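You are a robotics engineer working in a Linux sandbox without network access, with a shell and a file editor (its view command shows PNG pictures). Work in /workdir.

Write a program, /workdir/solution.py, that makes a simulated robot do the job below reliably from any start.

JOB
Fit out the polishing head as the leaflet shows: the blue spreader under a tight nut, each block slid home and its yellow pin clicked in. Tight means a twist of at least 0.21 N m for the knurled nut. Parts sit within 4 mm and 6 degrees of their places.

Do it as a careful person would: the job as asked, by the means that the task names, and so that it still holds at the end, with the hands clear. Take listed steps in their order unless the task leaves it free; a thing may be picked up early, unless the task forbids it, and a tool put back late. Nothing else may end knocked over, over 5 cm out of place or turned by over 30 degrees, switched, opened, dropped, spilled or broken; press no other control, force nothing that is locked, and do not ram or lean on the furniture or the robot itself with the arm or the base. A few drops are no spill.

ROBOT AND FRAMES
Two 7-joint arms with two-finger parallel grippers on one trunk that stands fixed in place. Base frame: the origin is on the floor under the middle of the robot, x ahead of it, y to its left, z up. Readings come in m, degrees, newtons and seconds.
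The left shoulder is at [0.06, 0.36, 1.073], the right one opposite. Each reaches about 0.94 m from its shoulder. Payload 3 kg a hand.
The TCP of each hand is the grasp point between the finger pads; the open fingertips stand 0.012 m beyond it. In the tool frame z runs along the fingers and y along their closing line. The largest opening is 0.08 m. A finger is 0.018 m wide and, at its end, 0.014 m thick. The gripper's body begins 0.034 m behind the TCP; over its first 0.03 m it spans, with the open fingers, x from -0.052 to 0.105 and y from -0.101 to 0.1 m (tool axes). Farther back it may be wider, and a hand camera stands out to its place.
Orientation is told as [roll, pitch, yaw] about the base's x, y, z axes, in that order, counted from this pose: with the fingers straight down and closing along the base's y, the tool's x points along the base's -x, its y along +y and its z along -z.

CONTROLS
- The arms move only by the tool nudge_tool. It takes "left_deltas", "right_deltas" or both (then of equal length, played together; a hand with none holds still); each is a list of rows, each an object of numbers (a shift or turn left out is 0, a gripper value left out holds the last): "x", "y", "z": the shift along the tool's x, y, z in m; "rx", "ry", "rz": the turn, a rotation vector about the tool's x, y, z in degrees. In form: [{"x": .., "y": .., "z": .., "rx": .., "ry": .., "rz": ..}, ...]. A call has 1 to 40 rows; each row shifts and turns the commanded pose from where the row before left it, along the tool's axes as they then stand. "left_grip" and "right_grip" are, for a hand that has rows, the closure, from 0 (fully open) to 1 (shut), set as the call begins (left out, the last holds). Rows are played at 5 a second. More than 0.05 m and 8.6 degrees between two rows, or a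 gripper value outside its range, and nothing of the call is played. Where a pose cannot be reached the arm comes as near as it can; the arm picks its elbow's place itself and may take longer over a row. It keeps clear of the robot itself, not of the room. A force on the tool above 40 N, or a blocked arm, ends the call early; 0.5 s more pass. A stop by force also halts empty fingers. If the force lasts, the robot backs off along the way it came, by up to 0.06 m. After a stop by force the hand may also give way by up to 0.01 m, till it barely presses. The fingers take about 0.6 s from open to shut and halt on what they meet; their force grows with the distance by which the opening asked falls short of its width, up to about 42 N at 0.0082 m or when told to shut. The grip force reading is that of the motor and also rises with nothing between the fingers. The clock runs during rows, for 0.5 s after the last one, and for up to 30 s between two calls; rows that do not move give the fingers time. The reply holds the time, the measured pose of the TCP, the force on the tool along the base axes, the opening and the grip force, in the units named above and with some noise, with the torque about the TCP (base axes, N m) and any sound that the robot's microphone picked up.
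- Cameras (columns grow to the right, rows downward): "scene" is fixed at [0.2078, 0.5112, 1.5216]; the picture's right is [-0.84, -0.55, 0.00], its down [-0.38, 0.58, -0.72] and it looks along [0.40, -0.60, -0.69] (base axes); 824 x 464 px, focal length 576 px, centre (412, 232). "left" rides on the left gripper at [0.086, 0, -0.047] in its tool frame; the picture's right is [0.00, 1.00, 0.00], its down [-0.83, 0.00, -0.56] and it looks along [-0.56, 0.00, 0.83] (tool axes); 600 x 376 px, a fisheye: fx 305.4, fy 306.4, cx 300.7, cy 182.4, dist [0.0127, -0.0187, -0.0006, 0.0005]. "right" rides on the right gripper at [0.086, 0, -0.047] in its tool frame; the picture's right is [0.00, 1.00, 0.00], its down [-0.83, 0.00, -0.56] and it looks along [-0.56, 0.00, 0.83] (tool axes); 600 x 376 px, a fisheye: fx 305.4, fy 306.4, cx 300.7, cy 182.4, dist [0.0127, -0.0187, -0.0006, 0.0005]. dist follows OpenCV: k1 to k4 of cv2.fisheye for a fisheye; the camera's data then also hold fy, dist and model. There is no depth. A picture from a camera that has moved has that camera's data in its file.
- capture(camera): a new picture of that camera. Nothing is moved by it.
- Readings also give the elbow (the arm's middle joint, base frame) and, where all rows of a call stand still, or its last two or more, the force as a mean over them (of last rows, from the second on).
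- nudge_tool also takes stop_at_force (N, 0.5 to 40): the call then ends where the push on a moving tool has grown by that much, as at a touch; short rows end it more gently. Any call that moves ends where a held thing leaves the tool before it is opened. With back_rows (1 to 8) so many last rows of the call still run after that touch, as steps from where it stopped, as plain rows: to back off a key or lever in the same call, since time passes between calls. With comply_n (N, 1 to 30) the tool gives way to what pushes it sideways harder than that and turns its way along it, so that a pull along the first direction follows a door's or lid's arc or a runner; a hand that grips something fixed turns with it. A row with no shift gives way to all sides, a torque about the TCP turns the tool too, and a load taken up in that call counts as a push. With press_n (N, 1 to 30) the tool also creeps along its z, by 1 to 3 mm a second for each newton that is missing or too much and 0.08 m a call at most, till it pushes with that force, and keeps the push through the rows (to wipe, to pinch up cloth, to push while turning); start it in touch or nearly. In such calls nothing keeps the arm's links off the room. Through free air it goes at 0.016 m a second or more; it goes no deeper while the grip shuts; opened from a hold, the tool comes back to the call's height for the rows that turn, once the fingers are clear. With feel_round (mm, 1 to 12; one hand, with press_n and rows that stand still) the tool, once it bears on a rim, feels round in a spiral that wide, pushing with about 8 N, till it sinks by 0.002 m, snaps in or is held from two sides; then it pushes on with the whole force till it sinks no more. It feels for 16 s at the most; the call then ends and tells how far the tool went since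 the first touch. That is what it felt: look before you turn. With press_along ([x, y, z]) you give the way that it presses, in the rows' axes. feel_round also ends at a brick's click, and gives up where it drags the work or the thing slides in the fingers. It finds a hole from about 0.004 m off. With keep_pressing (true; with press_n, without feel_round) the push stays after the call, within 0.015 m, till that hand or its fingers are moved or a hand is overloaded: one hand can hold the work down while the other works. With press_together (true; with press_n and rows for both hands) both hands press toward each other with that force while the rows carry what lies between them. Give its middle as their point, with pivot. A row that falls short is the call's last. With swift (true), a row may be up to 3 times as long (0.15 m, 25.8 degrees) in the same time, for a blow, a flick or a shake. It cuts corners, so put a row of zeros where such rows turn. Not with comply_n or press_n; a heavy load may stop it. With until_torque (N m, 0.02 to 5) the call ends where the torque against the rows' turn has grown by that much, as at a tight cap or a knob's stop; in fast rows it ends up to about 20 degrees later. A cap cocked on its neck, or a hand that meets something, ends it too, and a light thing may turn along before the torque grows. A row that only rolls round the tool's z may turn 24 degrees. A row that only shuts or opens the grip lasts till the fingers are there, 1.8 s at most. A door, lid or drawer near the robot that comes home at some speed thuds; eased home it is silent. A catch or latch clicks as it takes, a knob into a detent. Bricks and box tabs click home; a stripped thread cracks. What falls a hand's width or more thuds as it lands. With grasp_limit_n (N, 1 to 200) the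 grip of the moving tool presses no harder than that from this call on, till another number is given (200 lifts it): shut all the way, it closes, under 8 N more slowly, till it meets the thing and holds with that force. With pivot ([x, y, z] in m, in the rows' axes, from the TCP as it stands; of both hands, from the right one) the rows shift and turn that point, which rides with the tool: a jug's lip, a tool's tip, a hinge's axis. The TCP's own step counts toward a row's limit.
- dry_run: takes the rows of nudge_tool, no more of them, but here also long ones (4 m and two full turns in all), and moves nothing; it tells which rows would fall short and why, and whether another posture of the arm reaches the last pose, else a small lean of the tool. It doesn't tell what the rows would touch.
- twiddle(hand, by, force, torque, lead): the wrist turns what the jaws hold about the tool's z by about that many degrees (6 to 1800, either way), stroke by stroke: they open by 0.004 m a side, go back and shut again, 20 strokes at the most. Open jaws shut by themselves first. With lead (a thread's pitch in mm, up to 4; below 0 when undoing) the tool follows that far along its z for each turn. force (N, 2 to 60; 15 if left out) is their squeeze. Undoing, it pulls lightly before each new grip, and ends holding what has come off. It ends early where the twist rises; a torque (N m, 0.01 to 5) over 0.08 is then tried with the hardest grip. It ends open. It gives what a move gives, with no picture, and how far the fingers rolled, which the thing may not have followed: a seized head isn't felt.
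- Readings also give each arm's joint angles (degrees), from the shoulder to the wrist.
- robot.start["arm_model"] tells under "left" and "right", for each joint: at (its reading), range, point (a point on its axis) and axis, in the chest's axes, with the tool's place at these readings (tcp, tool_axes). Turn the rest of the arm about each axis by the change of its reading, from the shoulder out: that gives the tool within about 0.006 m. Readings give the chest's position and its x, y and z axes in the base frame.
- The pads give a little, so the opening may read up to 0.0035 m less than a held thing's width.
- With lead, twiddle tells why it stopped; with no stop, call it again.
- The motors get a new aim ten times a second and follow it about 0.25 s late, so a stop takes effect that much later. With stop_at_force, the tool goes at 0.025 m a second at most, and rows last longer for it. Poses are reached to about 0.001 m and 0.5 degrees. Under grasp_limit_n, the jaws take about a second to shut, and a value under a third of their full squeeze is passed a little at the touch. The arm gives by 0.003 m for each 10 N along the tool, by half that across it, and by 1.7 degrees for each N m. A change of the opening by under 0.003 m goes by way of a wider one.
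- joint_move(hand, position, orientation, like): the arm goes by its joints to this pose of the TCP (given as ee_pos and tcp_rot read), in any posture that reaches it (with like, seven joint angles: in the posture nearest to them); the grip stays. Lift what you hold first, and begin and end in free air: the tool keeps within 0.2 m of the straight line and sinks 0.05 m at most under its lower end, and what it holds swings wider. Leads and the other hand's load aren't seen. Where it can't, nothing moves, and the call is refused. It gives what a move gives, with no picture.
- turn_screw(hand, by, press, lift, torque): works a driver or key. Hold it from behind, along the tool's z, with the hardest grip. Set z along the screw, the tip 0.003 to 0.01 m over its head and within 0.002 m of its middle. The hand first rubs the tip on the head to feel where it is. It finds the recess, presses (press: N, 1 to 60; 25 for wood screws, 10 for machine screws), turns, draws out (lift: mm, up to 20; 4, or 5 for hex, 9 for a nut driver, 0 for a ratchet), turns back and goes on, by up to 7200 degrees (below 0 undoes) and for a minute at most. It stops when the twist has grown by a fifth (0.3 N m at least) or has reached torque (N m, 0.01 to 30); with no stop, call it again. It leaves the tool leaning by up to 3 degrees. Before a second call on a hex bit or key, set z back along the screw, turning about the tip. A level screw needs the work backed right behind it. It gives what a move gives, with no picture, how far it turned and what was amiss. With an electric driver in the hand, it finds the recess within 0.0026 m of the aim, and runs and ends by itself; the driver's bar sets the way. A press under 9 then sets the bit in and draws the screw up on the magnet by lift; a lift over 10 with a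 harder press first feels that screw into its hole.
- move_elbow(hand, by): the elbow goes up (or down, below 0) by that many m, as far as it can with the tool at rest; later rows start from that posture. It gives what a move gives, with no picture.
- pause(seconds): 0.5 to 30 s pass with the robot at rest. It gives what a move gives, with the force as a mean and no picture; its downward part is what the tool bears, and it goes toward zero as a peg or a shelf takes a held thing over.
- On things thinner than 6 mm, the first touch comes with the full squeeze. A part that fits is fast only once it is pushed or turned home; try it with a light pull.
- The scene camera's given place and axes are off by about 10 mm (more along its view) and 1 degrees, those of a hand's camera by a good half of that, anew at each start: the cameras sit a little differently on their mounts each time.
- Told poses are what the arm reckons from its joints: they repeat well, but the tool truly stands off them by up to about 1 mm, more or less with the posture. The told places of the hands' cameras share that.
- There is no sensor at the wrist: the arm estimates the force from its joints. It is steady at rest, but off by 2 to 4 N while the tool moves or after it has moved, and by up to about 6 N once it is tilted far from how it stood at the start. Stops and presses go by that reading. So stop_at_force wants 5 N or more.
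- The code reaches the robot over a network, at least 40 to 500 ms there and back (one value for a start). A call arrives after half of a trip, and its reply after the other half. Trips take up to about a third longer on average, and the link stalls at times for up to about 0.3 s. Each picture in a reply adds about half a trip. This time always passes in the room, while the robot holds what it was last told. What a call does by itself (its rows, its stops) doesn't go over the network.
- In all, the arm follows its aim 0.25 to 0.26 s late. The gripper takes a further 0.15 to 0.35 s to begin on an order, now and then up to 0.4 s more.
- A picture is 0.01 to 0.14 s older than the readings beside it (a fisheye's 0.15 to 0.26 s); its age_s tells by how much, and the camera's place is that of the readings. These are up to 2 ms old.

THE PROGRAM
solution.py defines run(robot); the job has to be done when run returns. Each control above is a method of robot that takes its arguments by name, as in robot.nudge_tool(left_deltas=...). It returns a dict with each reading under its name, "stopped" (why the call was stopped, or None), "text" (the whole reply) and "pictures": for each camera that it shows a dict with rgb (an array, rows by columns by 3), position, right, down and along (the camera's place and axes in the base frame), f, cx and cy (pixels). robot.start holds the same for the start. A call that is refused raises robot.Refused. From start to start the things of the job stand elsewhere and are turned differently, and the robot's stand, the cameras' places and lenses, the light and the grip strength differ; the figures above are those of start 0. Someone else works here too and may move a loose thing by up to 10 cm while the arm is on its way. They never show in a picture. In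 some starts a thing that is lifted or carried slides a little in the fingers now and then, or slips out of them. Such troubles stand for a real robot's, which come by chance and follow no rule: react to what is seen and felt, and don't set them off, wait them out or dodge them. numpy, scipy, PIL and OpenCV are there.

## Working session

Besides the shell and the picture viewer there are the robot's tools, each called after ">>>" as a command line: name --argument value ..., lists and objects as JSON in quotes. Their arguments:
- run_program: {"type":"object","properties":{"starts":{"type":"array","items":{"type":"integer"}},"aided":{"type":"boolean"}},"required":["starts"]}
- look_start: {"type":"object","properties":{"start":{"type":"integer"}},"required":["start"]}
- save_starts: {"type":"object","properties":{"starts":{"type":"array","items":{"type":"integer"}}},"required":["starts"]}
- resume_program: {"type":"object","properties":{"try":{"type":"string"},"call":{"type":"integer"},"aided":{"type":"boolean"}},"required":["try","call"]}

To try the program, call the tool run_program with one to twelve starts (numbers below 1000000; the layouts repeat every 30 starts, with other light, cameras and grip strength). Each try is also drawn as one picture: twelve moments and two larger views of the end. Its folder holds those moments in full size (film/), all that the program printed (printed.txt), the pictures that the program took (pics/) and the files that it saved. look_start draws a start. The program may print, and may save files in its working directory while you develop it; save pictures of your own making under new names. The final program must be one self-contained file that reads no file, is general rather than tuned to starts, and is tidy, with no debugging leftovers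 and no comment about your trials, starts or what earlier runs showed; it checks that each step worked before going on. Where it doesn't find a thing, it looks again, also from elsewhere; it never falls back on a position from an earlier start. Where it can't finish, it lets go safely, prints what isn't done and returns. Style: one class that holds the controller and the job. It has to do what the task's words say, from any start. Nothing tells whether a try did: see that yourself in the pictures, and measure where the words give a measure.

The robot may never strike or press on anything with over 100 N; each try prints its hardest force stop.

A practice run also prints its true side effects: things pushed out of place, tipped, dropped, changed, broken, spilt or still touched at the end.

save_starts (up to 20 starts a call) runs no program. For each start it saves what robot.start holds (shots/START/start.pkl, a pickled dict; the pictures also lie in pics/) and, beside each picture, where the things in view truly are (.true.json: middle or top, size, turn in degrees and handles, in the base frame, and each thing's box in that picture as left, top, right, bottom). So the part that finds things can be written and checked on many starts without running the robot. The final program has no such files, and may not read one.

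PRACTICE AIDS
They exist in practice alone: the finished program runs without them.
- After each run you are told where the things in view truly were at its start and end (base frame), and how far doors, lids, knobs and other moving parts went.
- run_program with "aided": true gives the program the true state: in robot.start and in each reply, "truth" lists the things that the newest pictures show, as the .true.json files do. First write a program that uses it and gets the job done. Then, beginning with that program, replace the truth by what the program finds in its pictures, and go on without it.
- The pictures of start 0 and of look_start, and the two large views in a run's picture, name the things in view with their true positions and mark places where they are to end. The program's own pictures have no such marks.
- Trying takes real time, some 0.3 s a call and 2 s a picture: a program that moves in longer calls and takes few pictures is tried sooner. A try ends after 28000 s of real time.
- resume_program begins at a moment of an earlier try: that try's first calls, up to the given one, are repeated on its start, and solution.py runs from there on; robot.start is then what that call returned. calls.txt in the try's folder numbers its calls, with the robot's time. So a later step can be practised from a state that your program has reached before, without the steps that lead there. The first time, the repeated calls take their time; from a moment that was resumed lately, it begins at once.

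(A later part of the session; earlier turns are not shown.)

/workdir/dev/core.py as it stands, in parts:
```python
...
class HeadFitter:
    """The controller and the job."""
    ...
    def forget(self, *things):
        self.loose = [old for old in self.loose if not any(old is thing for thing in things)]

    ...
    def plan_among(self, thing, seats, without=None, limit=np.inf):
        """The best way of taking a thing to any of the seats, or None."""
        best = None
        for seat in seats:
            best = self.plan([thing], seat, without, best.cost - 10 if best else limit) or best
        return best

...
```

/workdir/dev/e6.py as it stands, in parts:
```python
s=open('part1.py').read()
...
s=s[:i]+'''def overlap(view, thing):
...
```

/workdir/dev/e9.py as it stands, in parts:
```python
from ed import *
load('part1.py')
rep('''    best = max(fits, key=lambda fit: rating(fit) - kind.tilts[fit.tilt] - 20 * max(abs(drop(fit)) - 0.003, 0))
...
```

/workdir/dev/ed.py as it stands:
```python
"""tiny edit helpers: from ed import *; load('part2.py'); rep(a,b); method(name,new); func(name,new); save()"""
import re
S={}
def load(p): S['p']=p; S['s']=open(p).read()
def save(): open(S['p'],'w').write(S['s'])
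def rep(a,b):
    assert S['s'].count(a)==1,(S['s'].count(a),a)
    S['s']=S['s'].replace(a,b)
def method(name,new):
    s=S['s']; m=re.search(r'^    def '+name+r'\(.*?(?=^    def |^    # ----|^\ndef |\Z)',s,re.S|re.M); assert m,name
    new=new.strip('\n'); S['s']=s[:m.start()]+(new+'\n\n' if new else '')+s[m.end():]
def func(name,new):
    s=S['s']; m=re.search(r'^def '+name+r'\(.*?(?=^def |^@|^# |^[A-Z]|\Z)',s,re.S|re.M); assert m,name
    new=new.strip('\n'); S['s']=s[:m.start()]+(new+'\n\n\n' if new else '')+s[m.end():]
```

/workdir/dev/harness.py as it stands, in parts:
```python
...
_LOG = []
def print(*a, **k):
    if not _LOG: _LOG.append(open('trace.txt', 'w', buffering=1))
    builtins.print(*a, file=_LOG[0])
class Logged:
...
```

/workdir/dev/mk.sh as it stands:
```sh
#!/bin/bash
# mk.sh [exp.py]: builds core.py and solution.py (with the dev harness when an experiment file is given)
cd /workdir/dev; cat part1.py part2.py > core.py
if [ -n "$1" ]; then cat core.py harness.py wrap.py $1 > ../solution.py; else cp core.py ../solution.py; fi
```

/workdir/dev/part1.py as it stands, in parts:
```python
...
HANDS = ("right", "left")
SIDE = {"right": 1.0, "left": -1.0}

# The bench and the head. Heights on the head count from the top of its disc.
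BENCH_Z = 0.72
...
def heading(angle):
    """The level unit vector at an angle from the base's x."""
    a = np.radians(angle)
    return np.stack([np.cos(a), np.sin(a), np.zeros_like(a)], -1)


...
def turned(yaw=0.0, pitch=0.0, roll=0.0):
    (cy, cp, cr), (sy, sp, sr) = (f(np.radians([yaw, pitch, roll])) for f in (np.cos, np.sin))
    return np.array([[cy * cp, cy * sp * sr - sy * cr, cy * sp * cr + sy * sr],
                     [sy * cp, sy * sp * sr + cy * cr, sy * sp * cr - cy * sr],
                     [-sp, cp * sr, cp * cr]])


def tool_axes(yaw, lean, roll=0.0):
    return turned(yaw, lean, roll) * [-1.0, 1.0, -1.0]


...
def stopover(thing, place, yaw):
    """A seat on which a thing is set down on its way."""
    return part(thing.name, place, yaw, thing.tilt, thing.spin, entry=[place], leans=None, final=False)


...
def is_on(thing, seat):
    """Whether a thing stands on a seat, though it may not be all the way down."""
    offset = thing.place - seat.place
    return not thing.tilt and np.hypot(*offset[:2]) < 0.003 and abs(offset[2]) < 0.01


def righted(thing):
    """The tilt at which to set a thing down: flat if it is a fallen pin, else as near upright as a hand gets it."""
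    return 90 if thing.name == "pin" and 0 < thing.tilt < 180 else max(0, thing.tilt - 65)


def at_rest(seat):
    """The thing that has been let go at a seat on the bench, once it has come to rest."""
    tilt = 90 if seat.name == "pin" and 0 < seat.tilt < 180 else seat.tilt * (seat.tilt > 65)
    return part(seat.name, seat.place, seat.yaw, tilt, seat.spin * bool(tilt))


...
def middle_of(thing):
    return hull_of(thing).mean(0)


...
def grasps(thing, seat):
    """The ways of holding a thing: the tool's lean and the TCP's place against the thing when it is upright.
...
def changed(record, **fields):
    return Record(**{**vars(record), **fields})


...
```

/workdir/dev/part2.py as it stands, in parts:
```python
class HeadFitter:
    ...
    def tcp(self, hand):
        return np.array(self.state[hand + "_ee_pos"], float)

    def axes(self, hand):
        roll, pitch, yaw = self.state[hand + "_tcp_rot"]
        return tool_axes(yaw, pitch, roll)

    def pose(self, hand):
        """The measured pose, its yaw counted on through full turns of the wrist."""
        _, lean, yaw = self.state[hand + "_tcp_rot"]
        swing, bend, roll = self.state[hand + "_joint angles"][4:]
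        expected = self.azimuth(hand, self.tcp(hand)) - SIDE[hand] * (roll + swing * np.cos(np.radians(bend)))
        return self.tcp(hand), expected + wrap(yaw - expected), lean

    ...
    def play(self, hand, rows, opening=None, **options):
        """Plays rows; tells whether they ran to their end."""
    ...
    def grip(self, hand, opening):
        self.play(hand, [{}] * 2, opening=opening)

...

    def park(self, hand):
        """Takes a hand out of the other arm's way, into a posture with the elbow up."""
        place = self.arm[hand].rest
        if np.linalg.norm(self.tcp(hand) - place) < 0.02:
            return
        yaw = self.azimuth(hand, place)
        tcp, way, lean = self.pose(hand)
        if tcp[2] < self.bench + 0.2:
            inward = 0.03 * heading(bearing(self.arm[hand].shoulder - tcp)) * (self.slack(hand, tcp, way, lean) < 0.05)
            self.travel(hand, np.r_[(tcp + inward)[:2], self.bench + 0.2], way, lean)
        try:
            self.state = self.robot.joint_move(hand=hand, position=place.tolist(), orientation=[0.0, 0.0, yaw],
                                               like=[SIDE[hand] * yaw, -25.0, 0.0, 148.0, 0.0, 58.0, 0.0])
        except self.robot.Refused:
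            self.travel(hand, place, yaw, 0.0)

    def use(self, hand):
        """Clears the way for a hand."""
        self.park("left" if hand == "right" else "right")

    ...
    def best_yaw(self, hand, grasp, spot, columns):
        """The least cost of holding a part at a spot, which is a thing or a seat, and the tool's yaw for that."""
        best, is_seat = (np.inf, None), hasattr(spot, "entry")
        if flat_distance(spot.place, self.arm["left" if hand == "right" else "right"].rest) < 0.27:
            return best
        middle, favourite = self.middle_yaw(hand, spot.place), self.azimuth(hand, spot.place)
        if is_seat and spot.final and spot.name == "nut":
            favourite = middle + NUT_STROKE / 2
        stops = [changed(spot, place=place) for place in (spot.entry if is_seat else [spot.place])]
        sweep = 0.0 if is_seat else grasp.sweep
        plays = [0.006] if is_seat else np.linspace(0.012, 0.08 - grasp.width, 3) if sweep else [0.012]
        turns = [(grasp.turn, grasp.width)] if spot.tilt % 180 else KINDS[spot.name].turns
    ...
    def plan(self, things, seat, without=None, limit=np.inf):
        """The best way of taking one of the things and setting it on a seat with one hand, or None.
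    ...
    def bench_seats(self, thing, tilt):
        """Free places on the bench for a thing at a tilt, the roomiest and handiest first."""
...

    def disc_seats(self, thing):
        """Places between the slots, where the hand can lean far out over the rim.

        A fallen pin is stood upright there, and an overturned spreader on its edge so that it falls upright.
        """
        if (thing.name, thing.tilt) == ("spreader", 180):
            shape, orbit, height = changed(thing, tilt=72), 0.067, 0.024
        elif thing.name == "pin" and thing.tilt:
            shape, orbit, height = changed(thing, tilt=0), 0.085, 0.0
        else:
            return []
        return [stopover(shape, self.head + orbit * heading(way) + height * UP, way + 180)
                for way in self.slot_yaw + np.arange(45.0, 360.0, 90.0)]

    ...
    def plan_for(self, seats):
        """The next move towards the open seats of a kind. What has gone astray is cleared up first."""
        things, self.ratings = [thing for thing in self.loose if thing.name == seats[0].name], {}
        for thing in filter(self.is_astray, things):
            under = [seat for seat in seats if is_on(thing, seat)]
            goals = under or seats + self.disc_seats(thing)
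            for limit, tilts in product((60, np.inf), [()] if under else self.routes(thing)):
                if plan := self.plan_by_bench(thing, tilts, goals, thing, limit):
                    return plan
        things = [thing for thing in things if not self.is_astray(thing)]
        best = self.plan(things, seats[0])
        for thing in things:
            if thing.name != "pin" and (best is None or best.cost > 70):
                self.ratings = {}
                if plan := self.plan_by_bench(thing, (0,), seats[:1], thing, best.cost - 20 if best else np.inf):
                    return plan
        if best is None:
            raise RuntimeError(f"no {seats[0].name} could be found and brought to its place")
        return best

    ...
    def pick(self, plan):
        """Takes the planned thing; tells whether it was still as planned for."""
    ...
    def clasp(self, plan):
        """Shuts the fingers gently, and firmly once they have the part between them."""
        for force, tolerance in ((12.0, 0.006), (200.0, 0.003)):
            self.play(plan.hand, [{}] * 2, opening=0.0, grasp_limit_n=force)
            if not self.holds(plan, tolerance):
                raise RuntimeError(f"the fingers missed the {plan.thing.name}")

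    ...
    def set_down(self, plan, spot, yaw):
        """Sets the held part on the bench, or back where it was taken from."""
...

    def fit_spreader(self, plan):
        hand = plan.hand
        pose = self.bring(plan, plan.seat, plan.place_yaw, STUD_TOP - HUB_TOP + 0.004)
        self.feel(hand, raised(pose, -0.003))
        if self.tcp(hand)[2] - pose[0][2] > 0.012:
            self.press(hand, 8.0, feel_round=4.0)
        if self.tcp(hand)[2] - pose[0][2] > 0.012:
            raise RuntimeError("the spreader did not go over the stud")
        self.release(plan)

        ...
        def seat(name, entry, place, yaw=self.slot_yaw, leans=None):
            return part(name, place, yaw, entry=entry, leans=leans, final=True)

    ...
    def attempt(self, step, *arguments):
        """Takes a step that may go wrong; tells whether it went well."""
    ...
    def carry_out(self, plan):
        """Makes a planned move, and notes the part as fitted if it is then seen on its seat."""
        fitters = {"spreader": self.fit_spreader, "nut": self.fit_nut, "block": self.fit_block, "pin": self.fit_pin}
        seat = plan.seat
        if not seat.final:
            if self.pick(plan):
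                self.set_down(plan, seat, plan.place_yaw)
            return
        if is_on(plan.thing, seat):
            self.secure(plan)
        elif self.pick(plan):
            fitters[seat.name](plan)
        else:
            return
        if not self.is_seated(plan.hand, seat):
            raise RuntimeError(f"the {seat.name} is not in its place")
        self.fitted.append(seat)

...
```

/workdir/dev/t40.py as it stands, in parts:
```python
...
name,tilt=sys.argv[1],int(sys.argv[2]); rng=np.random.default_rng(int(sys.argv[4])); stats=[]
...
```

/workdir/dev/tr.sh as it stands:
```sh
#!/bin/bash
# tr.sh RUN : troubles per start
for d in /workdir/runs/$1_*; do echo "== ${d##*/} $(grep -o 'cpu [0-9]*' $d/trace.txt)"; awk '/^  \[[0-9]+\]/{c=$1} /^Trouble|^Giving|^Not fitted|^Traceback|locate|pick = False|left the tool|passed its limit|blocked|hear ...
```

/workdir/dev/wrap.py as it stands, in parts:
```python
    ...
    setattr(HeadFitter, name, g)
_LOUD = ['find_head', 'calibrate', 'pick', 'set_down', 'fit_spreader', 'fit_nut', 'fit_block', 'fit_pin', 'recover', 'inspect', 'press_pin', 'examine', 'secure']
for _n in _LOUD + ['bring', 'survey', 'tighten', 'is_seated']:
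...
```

```bash
cd /workdir/runs/020_start212; cut -c1-230 trace.txt | sed -e 's/F\[[^]]*\] Tz[-0-9.]* w[0-9.]* //' -e 's/joint . {} //' | awk 'NR==1 || /^(right|left|refused)/{print; n=0; next} {n++; if(n==1) print}'
```

```text
[[-164.0, 164.0], [-99.0, 99.0], [-164.0, 164.0], [6.0, 174.0], [-164.0, 164.0], [-33.0, 179.0], [-209.0, 119.0]] [[-164.0, 164.0], [-99.0, 99.0], [-164.0, 164.0], [6.0, 174.0], [-164.0, 164.0], [-33.0, 179.0], [-209.0, 119.0]]
  [1] t1.8 [0.3898, -0.3603, 1.0534] [0.1, -0.1, 0.1] q[0, -39, 0, 158, 0, 62, 0] e[-0.08, -0.36, 1.37]  
right 0.42 0 [90.  0.  0.]
  [3] t7.3 [0.4201, 0.0005, 1.0003] [90.0, -0.1, 0.2] q[-43, 13, 69, 147, 108, 69, -68] e[0.18, -0.37, 1.38]  
right 0.42 45 [ 90. -45.   0.]
  [5] t14.2 [0.4202, -0.0001, 1.0001] [89.9, -45.2, 0.2] q[5, 5, 20, 148, 112, 77, -110] e[0.16, -0.32, 1.38]  
right 0.42 90 [ 90. -90.   0.]
  [7] t21.7 [0.42, 0.0, 0.9998] [-50.9, -90.0, 140.9] q[-68, -47, 95, 152, 139, 113, -134] e[0.05, -0.11, 1.28]  
right 0.42 135 [-90. -45. 180.]
  [9] t28.7 [0.4214, -0.334, 1.1179] [1.9, -18.5, 24.8] q[13, -46, -12, 157, 0, 52, -21] e[-0.11, -0.42, 1.35] STOP:stopped (right hand): the arm was blocked (forearm on something outsid
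right 0.42 180 [-90.   0. 180.]
  [11] t34.4 [0.4524, 0.0233, 0.9608] [1.7, 72.9, -60.7] q[-38, 42, 69, 128, 49, 49, 50] e[0.29, -0.44, 1.29] STOP:stopped (right hand): the arm was blocked (forearm on something outs
right 0.42 -45 [90. 45. -0.]
  [13] t41.5 [0.42, -0.0004, 1.0002] [89.9, 45.0, 0.1] q[-53, 24, 80, 147, 103, 58, -26] e[0.21, -0.43, 1.35]  {'hardest press of base, trunk or arm so far': '41 N'}
right 0.42 -90 [90. 90.  0.]
  [15] t49.5 [0.4403, -0.036, 0.9591] [24.1, 84.7, -59.9] q[-46, 26, 65, 143, 88, 59, 22] e[0.23, -0.43, 1.34] STOP:stopped (right hand): the arm was blocked; the commanded pose is now
right 0.42 -135 [-90.  45. 180.]
  [17] t56.7 [0.3939, 0.0617, 1.0243] [-0.6, 76.7, -68.3] q[-47, 39, 87, 137, 64, 40, 48] e[0.26, -0.45, 1.31] STOP:stopped (right hand): the arm was blocked (forearm on something outsi
right 0.55 45 [ 90. -45.   0.]
  [19] t63.4 [0.5499, 0.0001, 0.9996] [90.3, -44.9, -0.1] q[6, 20, 14, 126, 103, 76, -103] e[0.24, -0.32, 1.34]  {'hardest press of base, trunk or arm so far': '43 N'}
right 0.55 135 [-90. -45. 180.]
  [21] t69.6 [0.4033, -0.3297, 1.1085] [4.3, -13.7, 27.7] q[14, -47, -12, 156, 1, 59, -24] e[-0.11, -0.42, 1.35] STOP:stopped (right hand): the arm was blocked (forearm on something out
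right 0.55 -45 [90. 45. -0.]
  [23] t74.0 [0.5499, -0.0, 1.0] [90.4, 44.8, 0.4] q[-36, 36, 61, 125, 89, 54, -15] e[0.28, -0.43, 1.3]  {'hardest press of base, trunk or arm so far': '45 N'}
right 0.55 -135 [-90.  45. 180.]
  [25] t80.4 [0.5502, 0.0002, 0.9999] [-89.8, 44.9, -179.9] q[-5, 21, 25, 126, 101, 72, 77] e[0.25, -0.34, 1.34]  {'hardest press of base, trunk or arm so far': '45 N'}
left 0.42 0 [-90.   0.   0.]
  [27] t87.0 [0.4195, -0.0006, 1.0] [-90.1, 0.2, -0.1] q[-43, 13, 69, 147, 108, 69, -68] e[0.18, 0.37, 1.38]  {'hardest press of base, trunk or arm so far': '45 N'}
left 0.42 45 [-90.  45.   0.]
  [29] t93.6 [0.4203, -0.0003, 0.9996] [-90.1, 45.1, 0.2] q[-53, 24, 80, 147, 104, 58, -26] e[0.21, 0.43, 1.35]  {'hardest press of base, trunk or arm so far': '45 N'}
left 0.42 90 [-90.  90.   0.]
  [31] t100.5 [0.4203, -0.0004, 0.9999] [-25.7, 90.0, 64.4] q[-57, 41, 85, 146, 98, 43, 16] e[0.25, 0.49, 1.31]  {'hardest press of base, trunk or arm so far': '45 N'}
left 0.42 135 [ 90.  45. 180.]
  [33] t107.9 [0.42, 0.0004, 1.0004] [89.8, 44.9, 179.9] q[-59, 68, 89, 146, 86, 19, 60] e[0.28, 0.57, 1.19]  {'hardest press of base, trunk or arm so far': '45 N'}
left 0.42 180 [ 90.   0. 180.]
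  [35] t118.5 [0.4203, 0.0001, 0.9999] [90.0, -0.1, -180.0] q[-59, 68, 89, 146, 86, 19, 105] e[0.28, 0.57, 1.19]  {'hardest press of base, trunk or arm so far': '45 N'}
left 0.42 -45 [-90. -45.  -0.]
  [37] t126.7 [0.4196, -0.0005, 1.0001] [-89.8, -45.2, -0.2] q[0, 5, 25, 148, 112, 77, -110] e[0.16, 0.32, 1.38]  {'hardest press of base, trunk or arm so far': '45 N'}
left 0.42 -90 [-90. -90.   0.]
  [39] t134.3 [0.4201, 0.0001, 0.9998] [-22.3, -90.0, -67.7] q[-68, -46, 95, 152, 139, 113, -134] e[0.05, 0.11, 1.28]  {'hardest press of base, trunk or arm so far': '45 N'}
left 0.42 -135 [ 90. -45. 180.]
  [41] t144.1 [0.4203, 0.0003, 0.9998] [89.8, -44.8, 180.0] q[-61, 97, 75, 154, -26, -3, -126] e[0.28, 0.59, 1.02]  {'hardest press of base, trunk or arm so far': '45 N'}
left 0.55 45 [-90.  45.   0.]
  [43] t152.5 [0.5496, 0.0005, 0.9997] [-89.9, 45.0, 0.1] q[-37, 36, 61, 126, 89, 54, -15] e[0.28, 0.43, 1.31]  {'hardest press of base, trunk or arm so far': '45 N'}
left 0.55 135 [ 90.  45. 180.]
  [45] t159.0 [0.5504, -0.0003, 0.9998] [89.8, 45.1, 179.7] q[-49, 63, 80, 127, 67, 30, 81] e[0.31, 0.53, 1.2]  {'hardest press of base, trunk or arm so far': '45 N'}
left 0.55 -45 [-90. -45.  -0.]
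  [47] t167.9 [0.5499, 0.0002, 1.0002] [-90.0, -44.9, -0.2] q[-52, 75, 84, 129, 51, 20, -90] e[0.32, 0.55, 1.15]  {'hardest press of base, trunk or arm so far': '45 N'}
left 0.55 -135 [ 90. -45. 180.]
  [49] t177.2 [0.5502, 0.001, 1.0005] [89.9, -44.9, -179.9] q[-55, 96, 83, 133, -2, 11, -142] e[0.31, 0.57, 1.03]  {'hardest press of base, trunk or arm so far': '45 N'}
```

View /workdir/runs/020_start212/film.png

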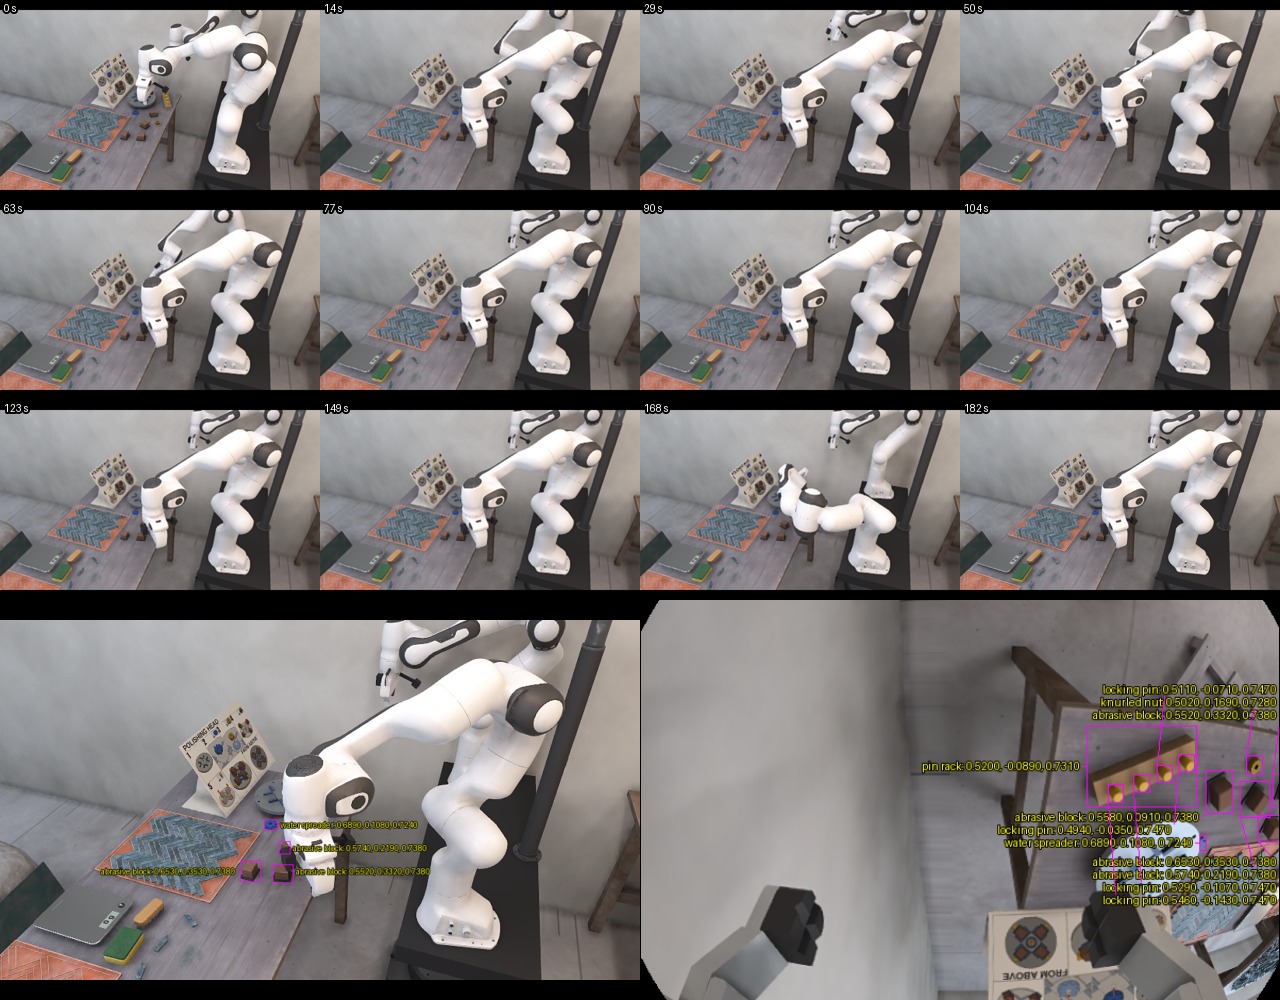

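```bash
cd /workdir/dev; grep -l "hardest press" ../runs/01[3-9]*/trace.txt
python - <<'E'
import sys; sys.path.insert(0,'/workdir/dev')
from ed import *
load('part1.py')
rep('''SIDE = {"right": 1.0, "left": -1.0}
''','''SIDE = {"right": 1.0, "left": -1.0}
OTHER = {"right": "left", "left": "right"}
''')
rep('''def righted(thing):''','''def is_overturned(thing):
    """Whether a thing lies so that only a change of hands can right it."""
    return thing.name == "spreader" and thing.tilt == 180


def righted(thing):''')
save()
load('part2.py')
rep('self.park("left" if hand == "right" else "right")','self.park(OTHER[hand])')
rep('self.arm["left" if hand == "right" else "right"].rest','self.arm[OTHER[hand]].rest')
rep('''    def park(self, hand):''','''    def swing(self, hand, tcp, axes, like):
        """Goes to a pose by the joints, in the posture nearest to the given one."""
        angles = Rotation.from_matrix(axes * [-1.0, 1.0, -1.0]).as_euler("xyz", degrees=True)
        self.state = self.robot.joint_move(hand=hand, position=tcp.tolist(), orientation=angles.tolist(), like=like)

    def park(self, hand):''')
rep('''            self.state = self.robot.joint_move(hand=hand, position=place.tolist(), orientation=[0.0, 0.0, yaw],
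                                               like=[SIDE[hand] * yaw, -25.0, 0.0, 148.0, 0.0, 58.0, 0.0])
''','''            self.swing(hand, place, tool_axes(yaw, 0.0), [SIDE[hand] * yaw, -25.0, 0.0, 148.0, 0.0, 58.0, 0.0])
''')
method('disc_seats','''
    def disc_seats(self, pin):
        """Places between the slots, where the hand can lean far enough out over the rim to stand a fallen pin up."""
        return [stopover(changed(pin, tilt=0), self.head + 0.085 * heading(way), way + 180)
                for way in self.slot_yaw + np.arange(45.0, 360.0, 90.0)]
''')
method('routes','''
    def routes(self, thing, seats):
        """The ways back for a thing that has gone astray, the shortest first: the tilts of its stops, and its goals."""
        if under := [seat for seat in seats if is_on(thing, seat)]:
            return [((), under)]
        if is_overturned(thing):
            return [((), self.bench_seats(thing, thing.tilt))]
        if thing.name == "pin" and not thing.tilt:
            return [((), seats)]
        goals = seats + (self.disc_seats(thing) if thing.name == "pin" else [])
        if thing.name == "pin" and thing.tilt == 90:
            return [((), goals)] * int(middle_of(thing)[2] < self.bench + 0.012) + [((90,), goals)]
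        falls_right = at_rest(thing).tilt == at_rest(changed(thing, tilt=righted(thing))).tilt
        return [((righted(thing),), goals), ((thing.tilt,) if falls_right else (thing.tilt, righted(thing)), goals)]
''')
rep('''            under = [seat for seat in seats if is_on(thing, seat)]
            goals = under or seats + self.disc_seats(thing)
            for limit, tilts in product((60, np.inf), [()] if under else self.routes(thing)):
''','''            for limit, (tilts, goals) in product((60, np.inf), self.routes(thing, seats)):
''')
rep('''    def fit_spreader(self, plan):''','''    def hand_over(self, plan):
        """Has the other hand take the held part from its other side, the closing lines crossed; makes it that hand's plan."""
        def face(hand, tcp, lean):
            self.swing(hand, tcp, turned(roll=90 * SIDE[hand]) @ tool_axes(45.0, lean),
                       [5.0, 5.0, 20.0, 148.0, 112.0, 77.0, -65.0 - 45 * SIDE[hand]])
            if self.state["stopped"]:
                raise RuntimeError(f"the {hand} arm was stopped: {self.state['stopped']}")

        giver, taker, lean = plan.hand, OTHER[plan.hand], self.pose(plan.hand)[2]
        seats, columns = self.bench_seats(plan.thing, 0), self.columns(self.loose, self.clutter)
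        grasp = next(grasps(seats[0], seats[0]))
        (_, yaw), seat = min(((self.best_yaw(taker, grasp, seat, columns), seat) for seat in seats),
                             key=lambda option: option[0][0])
        if yaw is None:
            raise RuntimeError(f"the {taker} hand has no room to set the {seat.name} down")
        self.park(giver)
        self.grip(taker, 0.07)
        face(giver, np.array([max(0.42, self.head[0] - 0.25), 0.05, self.bench + 0.28]), lean)
        place = self.tcp(giver) + self.axes(giver) @ plan.in_hand
        face(taker, place + [0.0, SIDE[giver] * 0.07, 0.0], 0.0)
        self.play(taker, [{"z": 0.005}] * 12 + [{}], stop_at_force=8.0)
        self.clasp(changed(plan, hand=taker))
        vars(plan).update(vars(grasp), hand=taker, thing=seat, seat=seat, pick_yaw=yaw, place_yaw=yaw, sag=0.0,
                          in_hand=(place - self.tcp(taker)) @ self.axes(taker) * [1, 0, 1])

    def turn_over(self, plan):
        """Rights the held part by a change of hands, and takes the hands apart again however that goes."""
        self.attempt(self.hand_over, plan)
        self.grip(OTHER[plan.hand], 0.07)
        self.play(OTHER[plan.hand], [{"z": -0.025}] * 4)
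        self.use(plan.hand)
        self.park(plan.hand)

    def fit_spreader(self, plan):''')
rep('''        seat = plan.seat
        if not seat.final:
            if self.pick(plan):
                self.set_down(plan, seat, plan.place_yaw)
            return
        if is_on''','''        seat = plan.seat
        if not seat.final:
            if self.pick(plan):
                if is_overturned(plan.thing):
                    self.turn_over(plan)
                self.set_down(plan, plan.seat, plan.place_yaw)
            return
        if is_on''')
save()
E
cat exp5.py
```

```text
../runs/013_start15/trace.txt

def run(robot):
    import time
    R = Logged(robot); f = HeadFitter(R); t0 = time.process_time()
    rng = np.random.default_rng(int(np.asarray(robot.start['pictures']['left']['rgb']).sum()) % 100000)
    bring, all_seats, budget = f.bring, f.seats, dict(BUDGET)
    def seats():
        s = all_seats()
        return s[2:] if SKIP else s
    def dropping(plan, spot, yaw, height):
        name = spot.name
        if budget[name] > 0 and not f.is_astray(plan.thing) and spot is not plan.thing and plan.seat.final:
            budget[name] -= 1
            hand = plan.hand; here = f.pose(hand); there = holding(plan, spot, yaw)
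            tip = TIP * (rng.random() < (0.8 if name == "pin" else 0.4)) * (name in TIPPED)
            def at(s):
                p = [a + s * (b - a) for a, b in zip(here, there)]; p[0] = np.r_[p[0][:2], f.bench + CARRY_HEIGHT + 0.016]; p[2] = here[2] - tip; return p
            s = rng.uniform(0.05, 0.5) if name == 'pin' else rng.uniform(*SHARE)
            f.travel(hand, *at(s))
            f.move(hand, at(min(1.0, s + 0.08)), step=0.01, rest=3, opening=plan.width + 0.014)
            f.grip(hand, 0.0)
            raise RuntimeError(f'INJECTED drop of {name}')
        return bring(plan, spot, yaw, height)
    f.bring, f.seats = dropping, seats
    try:
        f.run()
    except Exception:
        traceback.print_exc(file=_LOG[0]); builtins.print(traceback.format_exc()[-300:])
    finally:
        print('head', f.head, f.slot_yaw, f.head_for, 'cpu', time.process_time() - t0)
        builtins.print([s.name[0] for s in f.fitted])
        R.save(head=f.head, slot_yaw=f.slot_yaw, mount=f.mount, neutral=f.neutral, head_for=f.head_for)
BUDGET, SKIP, TIP, TIPPED, SHARE = dict(spreader=1, nut=1, block=2, pin=1), False, 35, ('nut','block','pin'), (0.2, 0.9)
```

```bash
cd /workdir/dev; sed -i "s/'examine', 'secure'\]/'examine', 'secure', 'turn_over']/" wrap.py; cat > exp7.py <<'E'

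def run(robot):
    import time
    R = Logged(robot); f = HeadFitter(R); t0 = time.process_time()
    all_seats = f.seats
    def seats():
        sp = next(t for t in f.loose if t.name == 'spreader')
        plan = f.plan_among(sp, f.bench_seats(sp, 0)[:3])
        assert f.pick(plan)
        plan.in_hand = plan.in_hand - 0.009 * np.array([0, 0, 1.0])
        f.turn_over(plan); f.set_down(plan, plan.seat, plan.place_yaw)
        f.forget(*[t for t in f.loose if t.name == 'spreader']); f.unsettled.add('spreader')
        print('INJECTED flip')
        return all_seats()[:2]
    f.seats = seats
    try:
        f.run()
    except Exception:
        traceback.print_exc(file=_LOG[0]); builtins.print(traceback.format_exc()[-300:])
    finally:
        print('head', f.head, f.slot_yaw, f.head_for, 'cpu', time.process_time() - t0)
        builtins.print([s.name[0] for s in f.fitted])
        R.save(head=f.head, slot_yaw=f.slot_yaw, mount=f.mount, neutral=f.neutral, head_for=f.head_for)
E
./mk.sh exp7.py; python t40.py spreader 180 "range(0,30,3)" 1; python t40.py pin 90 "range(0,30,6)" 1;  python t40.py nut 90 "range(0,30,6)" 1
```

```text
0 [72,167]L0>0(5)~180 R0>0(5)~180 R0>0(5)~180 R0>0(5)~180 R0>0(5)~180 R0>0(5)~180 FAIL[-0.16  0.2 ]y0 | [53,150]R0>0(5)~180 R0>0(5)~180 R0>0(5)~180 R0>0(5)~180 R0>0(5)~180 R0>0(5)~180 FAIL[-0.16  0.2 ]y0 | [26,36]L0>0(5)~180 R0>0(5)~180 R0>0(5)~180 R0>0(5)~180 R0>0(5)~180 R0>0(5)~180 FAIL[-0.16  0.2 ]y0 2s
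3 [12,47]L-15>-15(11)~180 L-5>-5(6)~180 L-5>-5(6)~180 L-5>-5(6)~180 L-5>-5(6)~180 L-5>-5(6)~180 FAIL[-0.08  0.18]y0 | [26,83]L-5>-5(6)~180 L-5>-5(6)~180 L-5>-5(6)~180 L-5>-5(6)~180 L-5>-5(6)~180 L-5>-5(6)~180 FAIL[-0.08  0.18]y0 | [47,38]R5>5(7)~180 L-5>-5(6)~180 L-5>-5(6)~180 L-5>-5(6)~180 L-5>-5(6)~180 L-5>-5(6)~180 FAIL[-0.08  0.18]y0 4s
6 [15,3]FAIL[-0.03  0.1 ]y242 | [30,19]L-5>-5(6)~180 L0>0(5)~180 L0>0(5)~180 L0>0(5)~180 L0>0(5)~180 L0>0(5)~180 FAIL[-0.12  0.14]y0 | [6,40]L-5>-5(6)~180 L0>0(5)~180 L0>0(5)~180 L0>0(5)~180 L0>0(5)~180 L0>0(5)~180 FAIL[-0.12  0.14]y0 3s
9 [16,118]L0>0(6)~180 R0>0(5)~180 R0>0(5)~180 R0>0(5)~180 R0>0(5)~180 R0>0(5)~180 FAIL[-0.2  0.2]y0 | [5,2]FAIL[-0.1   0.05]y83 | [29,152]R0>0(5)~180 R0>0(5)~180 R0>0(5)~180 R0>0(5)~180 R0>0(5)~180 R0>0(5)~180 FAIL[-0.2  0.2]y0 3s
12 [22,35]L0>0(16)~180 R0>0(5)~180 R0>0(5)~180 R0>0(5)~180 R0>0(5)~180 R0>0(5)~180 FAIL[-0.16  0.18]y0 | [16,12]L0>0(85)~180 R0>0(5)~180 R0>0(5)~180 R0>0(5)~180 R0>0(5)~180 R0>0(5)~180 FAIL[-0.16  0.18]y0 | [77,150]R0>0(5)~180 R0>0(5)~180 R0>0(5)~180 R0>0(5)~180 R0>0(5)~180 R0>0(5)~180 FAIL[-0.16  0.18]y0 3s
15 [18,8]FAIL[0.04 0.1 ]y180 | [22,10]FAIL[0.1  0.06]y144 | [22,26]R0>0(9)~180 R0>0(6)~180 R0>0(6)~180 R0>0(6)~180 R0>0(6)~180 R0>0(6)~180 FAIL[-0.08  0.16]y0 4s
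18 [11,2]FAIL[-0.05  0.1 ]y293 | [13,54]R5>5(13)~180 L0>0(5)~180 L0>0(5)~180 L0>0(5)~180 L0>0(5)~180 L0>0(5)~180 FAIL[-0.18  0.06]y0 | [20,75]R0>0(6)~180 L0>0(5)~180 L0>0(5)~180 L0>0(5)~180 L0>0(5)~180 L0>0(5)~180 FAIL[-0.18  0.06]y0 3s
21 [13,34]L-20>-20(17)~180 L0>0(6)~180 L0>0(6)~180 L0>0(6)~180 L0>0(6)~180 L0>0(6)~180 FAIL[-0.08  0.16]y0 | [18,13]L-20>-20(93)~180 L0>0(6)~180 L0>0(6)~180 L0>0(6)~180 L0>0(6)~180 L0>0(6)~180 FAIL[-0.08  0.16]y0 | [23,104]L0>0(6)~180 L0>0(6)~180 L0>0(6)~180 L0>0(6)~180 L0>0(6)~180 L0>0(6)~180 FAIL[-0.08  0.16]y0 4s
24 [5,29]L-15>-15(29)~180 R0>0(5)~180 R0>0(5)~180 R0>0(5)~180 R0>0(5)~180 R0>0(5)~180 FAIL[-0.18  0.22]y0 | [21,1]FAIL[0.01 0.11]y104 | [15,4]FAIL[0.03 0.1 ]y95 3s
27 [32,138]L0>0(5)~180 R0>0(5)~180 R0>0(5)~180 R0>0(5)~180 R0>0(5)~180 R0>0(5)~180 FAIL[-0.2   0.18]y0 | [15,86]L0>0(5)~180 R0>0(5)~180 R0>0(5)~180 R0>0(5)~180 R0>0(5)~180 R0>0(5)~180 FAIL[-0.2   0.18]y0 | [63,139]R0>0(5)~180 R0>0(5)~180 R0>0(5)~180 R0>0(5)~180 R0>0(5)~180 R0>0(5)~180 FAIL[-0.2   0.18]y0 2s
0.0
0 [90,90]R45>-45(39)! | [48,27]R-5>-5(40)E~90 L35>-55(39)~0 R0>0(1)! | [30,6]L-20>-20(143)E~90 R35>-55(39)! 2s
6 [13,40]R0>0(27)~90 R35>-55(39)! | [31,8]FAIL[-0.08 -0.05]y176 | [29,6]FAIL[-0.08 -0.05]y142 4s
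12 [29,6]FAIL[-0.03 -0.08]y274 | [7,57]L45>-45(39)! | [41,92]L0>0(5)~90 L35>-55(39)! 2s
18 [7,9]FAIL[-0.1  -0.03]y272 | [14,55]R-5>-5(10)~90 R45>-45(38)! | [7,36]L0>0(76)~90 R0>0(4)~90 R45>-45(38)! 4s
24 [14,62]L0>0(23)~90 R35>-55(40)! | [18,62]R0>0(6)~90 R35>-55(40)! | [22,69]R5>5(25)E~90 L35>-55(39)~0 R0>0(1)! 1s
0.7333333333333333
0 [8,101]R-15>50(57)~0 R0>0(3)! | [15,85]R-15>50(42)~0 R0>0(3)! | [4,192]L0>0(22)E~90 L-25>40(32)~0 R0>0(3)! 1s
6 [47,93]R-25>40(27)~0 R0>0(3)! | [34,45]R0>0(3)~90 R-20>45(48)~0 R0>0(3)! | [27,37]R0>0(22)E~90 R-20>45(48)~0 R0>0(3)! 4s
12 [3,0]L0>0(151)E~90 L40>-25(49)S~0 R0>0(3)! | [19,14]L0>0(59)~90 L40>-25(49)S~0 R0>0(3)! | [22,122]L40>-25(53)~0 R0>0(3)! 4s
18 [23,13]L-5>-5(110)E~90 R0>0(1)~90 R35>-30(48)S~0 L0>0(3)! | [19,25]L5>5(7)~90 R35>-30(48)S~0 L0>0(3)! | [18,104]L-5>-5(7)~90 R35>-30(48)S~0 L0>0(3)! 10s
24 [47,32]L0>0(2)~90 R35>-30(23)~0 R0>0(3)! | [45,22]L0>0(13)~90 R35>-30(23)~0 R0>0(3)! | [31,1]FAIL[0.01 0.1 ]y141 5s
0.9333333333333333
```

>>> run_program --starts '[212,201,15,13]' --aided true

```text
start 212: the program ran to its end; ended at 450 s after 238 calls; force stops 0; side effects: none; picture: runs/021_start212/film.png
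truly, at the start (base frame, m): water spreader middle [0.689, 0.108, 0.724], turned -23.0 degrees; abrasive block middle [0.558, 0.091, 0.738], turned 29.0 degrees; abrasive block middle [0.653, 0.353, 0.738], turned -89.0 degrees; abrasive block middle [0.552, 0.332, 0.738], turned 13.0 degrees; abrasive block middle [0.574, 0.219, 0.738], turned -20.0 degrees; knurled nut middle [0.502, 0.169, 0.728], turned -152.0 degrees; locking pin middle [0.494, -0.035, 0.747], turned -64.0 degrees; locking pin middle [0.511, -0.071, 0.747], turned -64.0 degrees; locking pin middle [0.529, -0.107, 0.747], turned -64.0 degrees; locking pin middle [0.546, -0.143, 0.747], turned -64.0 degrees; pin rack middle [0.52, -0.089, 0.731], turned -64.0 degrees; laid stone strip middle [0.755, 0.307, 0.728], turned 44.0 degrees; laid stone strip middle [0.758, 0.412, 0.728], turned 44.0 degrees; laid stone strip middle [0.768, 0.359, 0.728], turned -46.0 degrees; laid stone strip middle [0.779, 0.306, 0.728], turned 44.0 degrees; laid stone strip middle [0.766, 0.254, 0.728], turned -46.0 degrees
truly, at the end (base frame, m): water spreader middle [0.696, -0.025, 0.773], turned 0.0 degrees; abrasive block middle [0.558, 0.091, 0.738], turned 29.0 degrees; abrasive block middle [0.653, 0.353, 0.738], turned -89.0 degrees; abrasive block middle [0.552, 0.332, 0.738], turned 13.0 degrees; abrasive block middle [0.574, 0.219, 0.738], turned -20.0 degrees; knurled nut middle [0.695, -0.025, 0.786], turned -72.0 degrees; locking pin middle [0.494, -0.035, 0.747], turned -64.0 degrees; locking pin middle [0.511, -0.071, 0.747], turned -64.0 degrees; locking pin middle [0.529, -0.107, 0.747], turned -64.0 degrees; locking pin middle [0.546, -0.143, 0.747], turned -64.0 degrees; pin rack middle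 [0.52, -0.089, 0.731], turned -64.0 degrees
['s', 'n']

start 201: the program ran to its end; ended at 601 s after 262 calls; force stops 0; side effects: none; picture: runs/021_start201/film.png
truly, at the start (base frame, m): water spreader middle [0.741, 0.032, 0.724], turned 96.0 degrees; abrasive block middle [0.691, -0.227, 0.738], turned 97.0 degrees; abrasive block middle [0.638, -0.034, 0.738], turned 111.0 degrees; abrasive block middle [0.621, 0.101, 0.738], turned -17.0 degrees; abrasive block middle [0.689, 0.201, 0.738], turned 68.0 degrees; knurled nut middle [0.735, 0.114, 0.728], turned 142.0 degrees; locking pin middle [0.599, -0.149, 0.747], turned -97.0 degrees; locking pin middle [0.594, -0.189, 0.747], turned -97.0 degrees; locking pin middle [0.59, -0.228, 0.747], turned -97.0 degrees; locking pin middle [0.585, -0.268, 0.747], turned -97.0 degrees; pin rack middle [0.592, -0.208, 0.731], turned -97.0 degrees
truly, at the end (base frame, m): water spreader middle [0.796, -0.125, 0.773], turned 180.0 degrees; abrasive block middle [0.691, -0.227, 0.738], turned 97.0 degrees; abrasive block middle [0.638, -0.034, 0.738], turned 111.0 degrees; abrasive block middle [0.621, 0.101, 0.738], turned -17.0 degrees; abrasive block middle [0.689, 0.201, 0.738], turned 68.0 degrees; knurled nut middle [0.795, -0.125, 0.786], turned -62.0 degrees; locking pin middle [0.599, -0.149, 0.747], turned -97.0 degrees; locking pin middle [0.594, -0.189, 0.747], turned -97.0 degrees; locking pin middle [0.59, -0.228, 0.747], turned -97.0 degrees; locking pin middle [0.585, -0.268, 0.747], turned -97.0 degrees; pin rack middle [0.592, -0.208, 0.731], turned -97.0 degrees
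['s', 'n']

start 15: the program ran to its end; ended at 452 s after 239 calls; force stops 0; side effects: none; picture: runs/021_start15/film.png
truly, at the start (base frame, m): water spreader middle [0.535, 0.029, 0.724], turned -124.0 degrees; abrasive block middle [0.347, -0.166, 0.738], turned -75.0 degrees; abrasive block middle [0.327, 0.198, 0.738], turned 69.0 degrees; abrasive block middle [0.247, 0.249, 0.738], turned 114.0 degrees; abrasive block middle [0.28, 0.014, 0.738], turned 24.0 degrees; knurled nut middle [0.355, 0.285, 0.728], turned 37.0 degrees; locking pin middle [0.255, -0.075, 0.747], turned -100.0 degrees; locking pin middle [0.249, -0.114, 0.747], turned -100.0 degrees; locking pin middle [0.242, -0.154, 0.747], turned -100.0 degrees; locking pin middle [0.236, -0.193, 0.747], turned -100.0 degrees; leaflet middle [0.734, -0.134, 0.853], turned -93.0 degrees; laid stone strip middle [0.54, 0.203, 0.728], turned -46.0 degrees; laid stone strip middle [0.516, 0.204, 0.728], turned -46.0 degrees; laid stone strip middle [0.564, 0.203, 0.728], turned -46.0 degrees; laid stone strip middle [0.529, 0.256, 0.728], turned 44.0 degrees; laid stone strip middle [0.553, 0.256, 0.728], turned 44.0 degrees
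truly, at the end (base frame, m): water spreader middle [0.444, -0.075, 0.773], turned 134.0 degrees; abrasive block middle [0.347, -0.166, 0.738], turned -75.0 degrees; abrasive block middle [0.327, 0.198, 0.738], turned 69.0 degrees; abrasive block middle [0.247, 0.249, 0.738], turned 114.0 degrees; abrasive block middle [0.28, 0.014, 0.738], turned 24.0 degrees; knurled nut middle [0.445, -0.075, 0.786], turned -170.0 degrees; locking pin middle [0.255, -0.075, 0.747], turned -100.0 degrees; locking pin middle [0.249, -0.114, 0.747], turned -100.0 degrees; locking pin middle [0.242, -0.154, 0.747], turned -100.0 degrees; locking pin middle [0.236, -0.193, 0.747], turned -100.0 degrees; broken stone strip middle [0.483, 0.528, 0.724], turned -28.0 degrees; broken stone strip middle [0.511, 0.622, 0.724], turned -98.0 degrees; nail brush middle [0.595, 0.555, 0.737], turned -98.0 degrees; laid stone strip middle [0.521, 0.414, 0.728], turned -46.0 degrees; pin rack middle [0.246, -0.134, 0.731], turned -100.0 degrees; laid stone strip middle [0.545, 0.414, 0.728], turned -46.0 degrees
['s', 'n']

start 13: the program ran to its end; ended at 2788 s after 1366 calls; force stops 0; side effects: none; picture: runs/021_start13/film.png
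truly, at the start (base frame, m): water spreader middle [0.721, 0.112, 0.724], turned -103.0 degrees; abrasive block middle [0.626, 0.045, 0.738], turned -123.0 degrees; abrasive block middle [0.607, 0.162, 0.738], turned 22.0 degrees; abrasive block middle [0.6, 0.25, 0.738], turned 108.0 degrees; abrasive block middle [0.743, 0.295, 0.738], turned 132.0 degrees; knurled nut middle [0.682, 0.373, 0.728], turned 169.0 degrees; locking pin middle [0.654, -0.053, 0.747], turned -71.0 degrees; locking pin middle [0.667, -0.091, 0.747], turned -71.0 degrees; locking pin middle [0.68, -0.129, 0.747], turned -71.0 degrees; locking pin middle [0.693, -0.167, 0.747], turned -71.0 degrees; pin rack middle [0.674, -0.11, 0.731], turned -71.0 degrees
truly, at the end (base frame, m): water spreader middle [0.795, -0.024, 0.773], turned 25.0 degrees; abrasive block middle [0.626, 0.045, 0.738], turned -123.0 degrees; abrasive block middle [0.607, 0.162, 0.738], turned 22.0 degrees; abrasive block middle [0.6, 0.25, 0.738], turned 108.0 degrees; abrasive block middle [0.743, 0.295, 0.738], turned 132.0 degrees; knurled nut middle [0.795, -0.025, 0.786], turned 54.0 degrees; locking pin middle [0.654, -0.053, 0.747], turned -71.0 degrees; locking pin middle [0.667, -0.091, 0.747], turned -71.0 degrees; locking pin middle [0.68, -0.129, 0.747], turned -71.0 degrees; locking pin middle [0.693, -0.167, 0.747], turned -71.0 degrees
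['s']
```

```bash
cd /workdir/dev; ./tr.sh 021 | cut -c1-150 | head -70; cd ../runs; for d in 021_*; do echo "== $d"; grep -E "until_torque: 0.26" $d/trace.txt | sed -E 's/.*\[([0-9]+)\] nudge . \{deltas: ([0-9]+).*Tz(-?[0-9.]+) w([0-9.]+) .*e\[[^]]*\] ?(STOP:stopped in row ([0-9]+))?.*/\1:r\6 T\3 w\4/' | tr '\n' '|' | cut -c1-1500; echo; done
```

```text
== 021_start13 cpu 31
    [50] Trouble: the right hand has no room to set the spreader down
    [77]     locate <spreader@[0.695  0.1156 0.7188] y-0.1 t0 s0.93>
    [143] STOP:stopped in row 8 (right hand): the held thing left the tool; the commanded pose is now the measured one 
    [143] Trouble: the right arm was stopped: stopped in row 8 (right hand): the held thing left the tool; the commanded pose is now the mea
    [159]     locate <nut@[0.6869 0.0381 0.7188] y0.0 t0 s0.90>
    [181] Trouble: the nut missed the stud
    [208]     locate <nut@[0.6885 0.0388 0.7188] y0.0 t0 s0.90>
    [342] Trouble: the nut did not come tight
    [356]     locate <nut@[ 0.7958 -0.0243  0.7768] y0.0 t0 s0.81>
    [481] Trouble: the nut did not come tight
    [616] Trouble: the nut did not come tight
    [737] Trouble: the nut did not come tight
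    [859] Trouble: the nut did not come tight
    [986] Trouble: the nut did not come tight
    [1110] Trouble: the nut did not come tight
    [1236] Trouble: the nut did not come tight
    [1362] Trouble: the nut did not come tight
    [1364] Trouble: the nut could not be fitted
    [1366] Not fitted: 1 x nut, 4 x block, 4 x pin
== 021_start15 cpu 11
    [87]     locate <spreader@[0.3844 0.1226 0.7285] y-6.6 t180 s0.96>
    [138]     locate <spreader@[0.3844 0.1231 0.7195] y-5.7 t0 s0.94>
    [239] Not fitted: 4 x block, 4 x pin
== 021_start201 cpu 13
    [84]     locate <spreader@[0.6744 0.034  0.7282] y-8.8 t180 s0.95>
    [134]     locate <spreader@[0.674  0.0345 0.7192] y5.6 t0 s0.93>
    [262] Not fitted: 4 x block, 4 x pin
== 021_start212 cpu 12
    [84]     locate <spreader@[0.4977 0.0551 0.7285] y-27.8 t180 s0.96>
    [132]     locate <spreader@[0.6163 0.1549 0.7195] y16.4 t0 s0.94>
    [238] Not fitted: 4 x block, 4 x pin
== 021_start13
267:r T0.14 w0.0285|276:r T0.08 w0.0287|286:r T0.11 w0.0287|295:r T0.03 w0.0285|304:r T0.11 w0.0287|313:r T0.07 w0.0287|322:r T0.27 w0.0287|330:r T0.19 w0.0287|339:r T0.03 w0.0287|397:r T0.1 w0.0287|406:r T0.04 w0.0287|415:r T0.09 w0.0287|424:r T0.09 w0.0285|433:r T0.12 w0.0287|442:r T0.1 w0.0285|451:r T0.14 w0.0287|460:r T0.14 w0.0287|469:r T0.03 w0.0287|478:r T0.13 w0.0287|525:r T0.1 w0.0285|534:r T-0.01 w0.0287|543:r T-0.03 w0.0287|553:r T0.09 w0.0286|562:r T0.08 w0.0287|571:r T-0.02 w0.0287|580:r T-0.14 w0.0287|589:r T0.06 w0.0287|599:r T0.1 w0.0287|608:r20 T0.2 w0.0285|613:r T0.03 w0.0294|658:r T0.1 w0.0287|666:r T0.05 w0.0287|675:r T-0.02 w0.0287|683:r T-0.06 w0.0287|692:r T-0.02 w0.0287|700:r T-0.11 w0.0285|708:r T0.03 w0.0287|716:r T0.13 w0.0287|725:r T0.01 w0.0287|734:r T0.0 w0.0287|785:r T-0.12 w0.0287|794:r T0.03 w0.0286|802:r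 T0.05 w0.0287|811:r T-0.1 w0.0287|820:r T0.06 w0.0287|829:r T0.08 w0.0287|838:r T-0.04 w0.0287|847:r T0.06 w0.0287|856:r T0.11 w0.0285|903:r T-0.11 w0.0287|912:r T0.02 w0.0287|921:r T0.12 w0.0287|930:r T-0.12 w0.0287|939:r T0.09 w0.0287|948:r T0.01 w0.0287|957:r T-0.01 w0.0287|966:r T0.06 w0.0287|974:r T-0.04 w0.0287|983:r T-0.05 w0.0287|1035:r T-0.05 w0.0287|1044:r T-0.1 w0.0287|1053:r T-0.03 w0.0287|1062:r T0.08 w0.0287|1071:r T0.05 w0.0287|1080:r T-0.03 w0.0287|1089:r T-0.15 w0.0287|1098:r T-0.11 w0.0287|1107:r T0.01 w0.0287|1153:r T0.04 w0.0287|1162:r T-0.09 w0.0287|1171:r T0.04 w0.0287|1179:r T0.0 w0.0287|1188:r T-0.05 w0.0285|1197:r T-0

== 021_start15
212:r T0.0 w0.0288|221:r2 T-0.07 w0.0292|226:r2 T0.03 w0.029|

== 021_start201
236:r T0.01 w0.0287|244:r9 T-0.15 w0.0287|249:r19 T-0.11 w0.0287|

== 021_start212
209:r T0.03 w0.0289|218:r3 T-0.1 w0.0292|223:r6 T-0.16 w0.0289|
```

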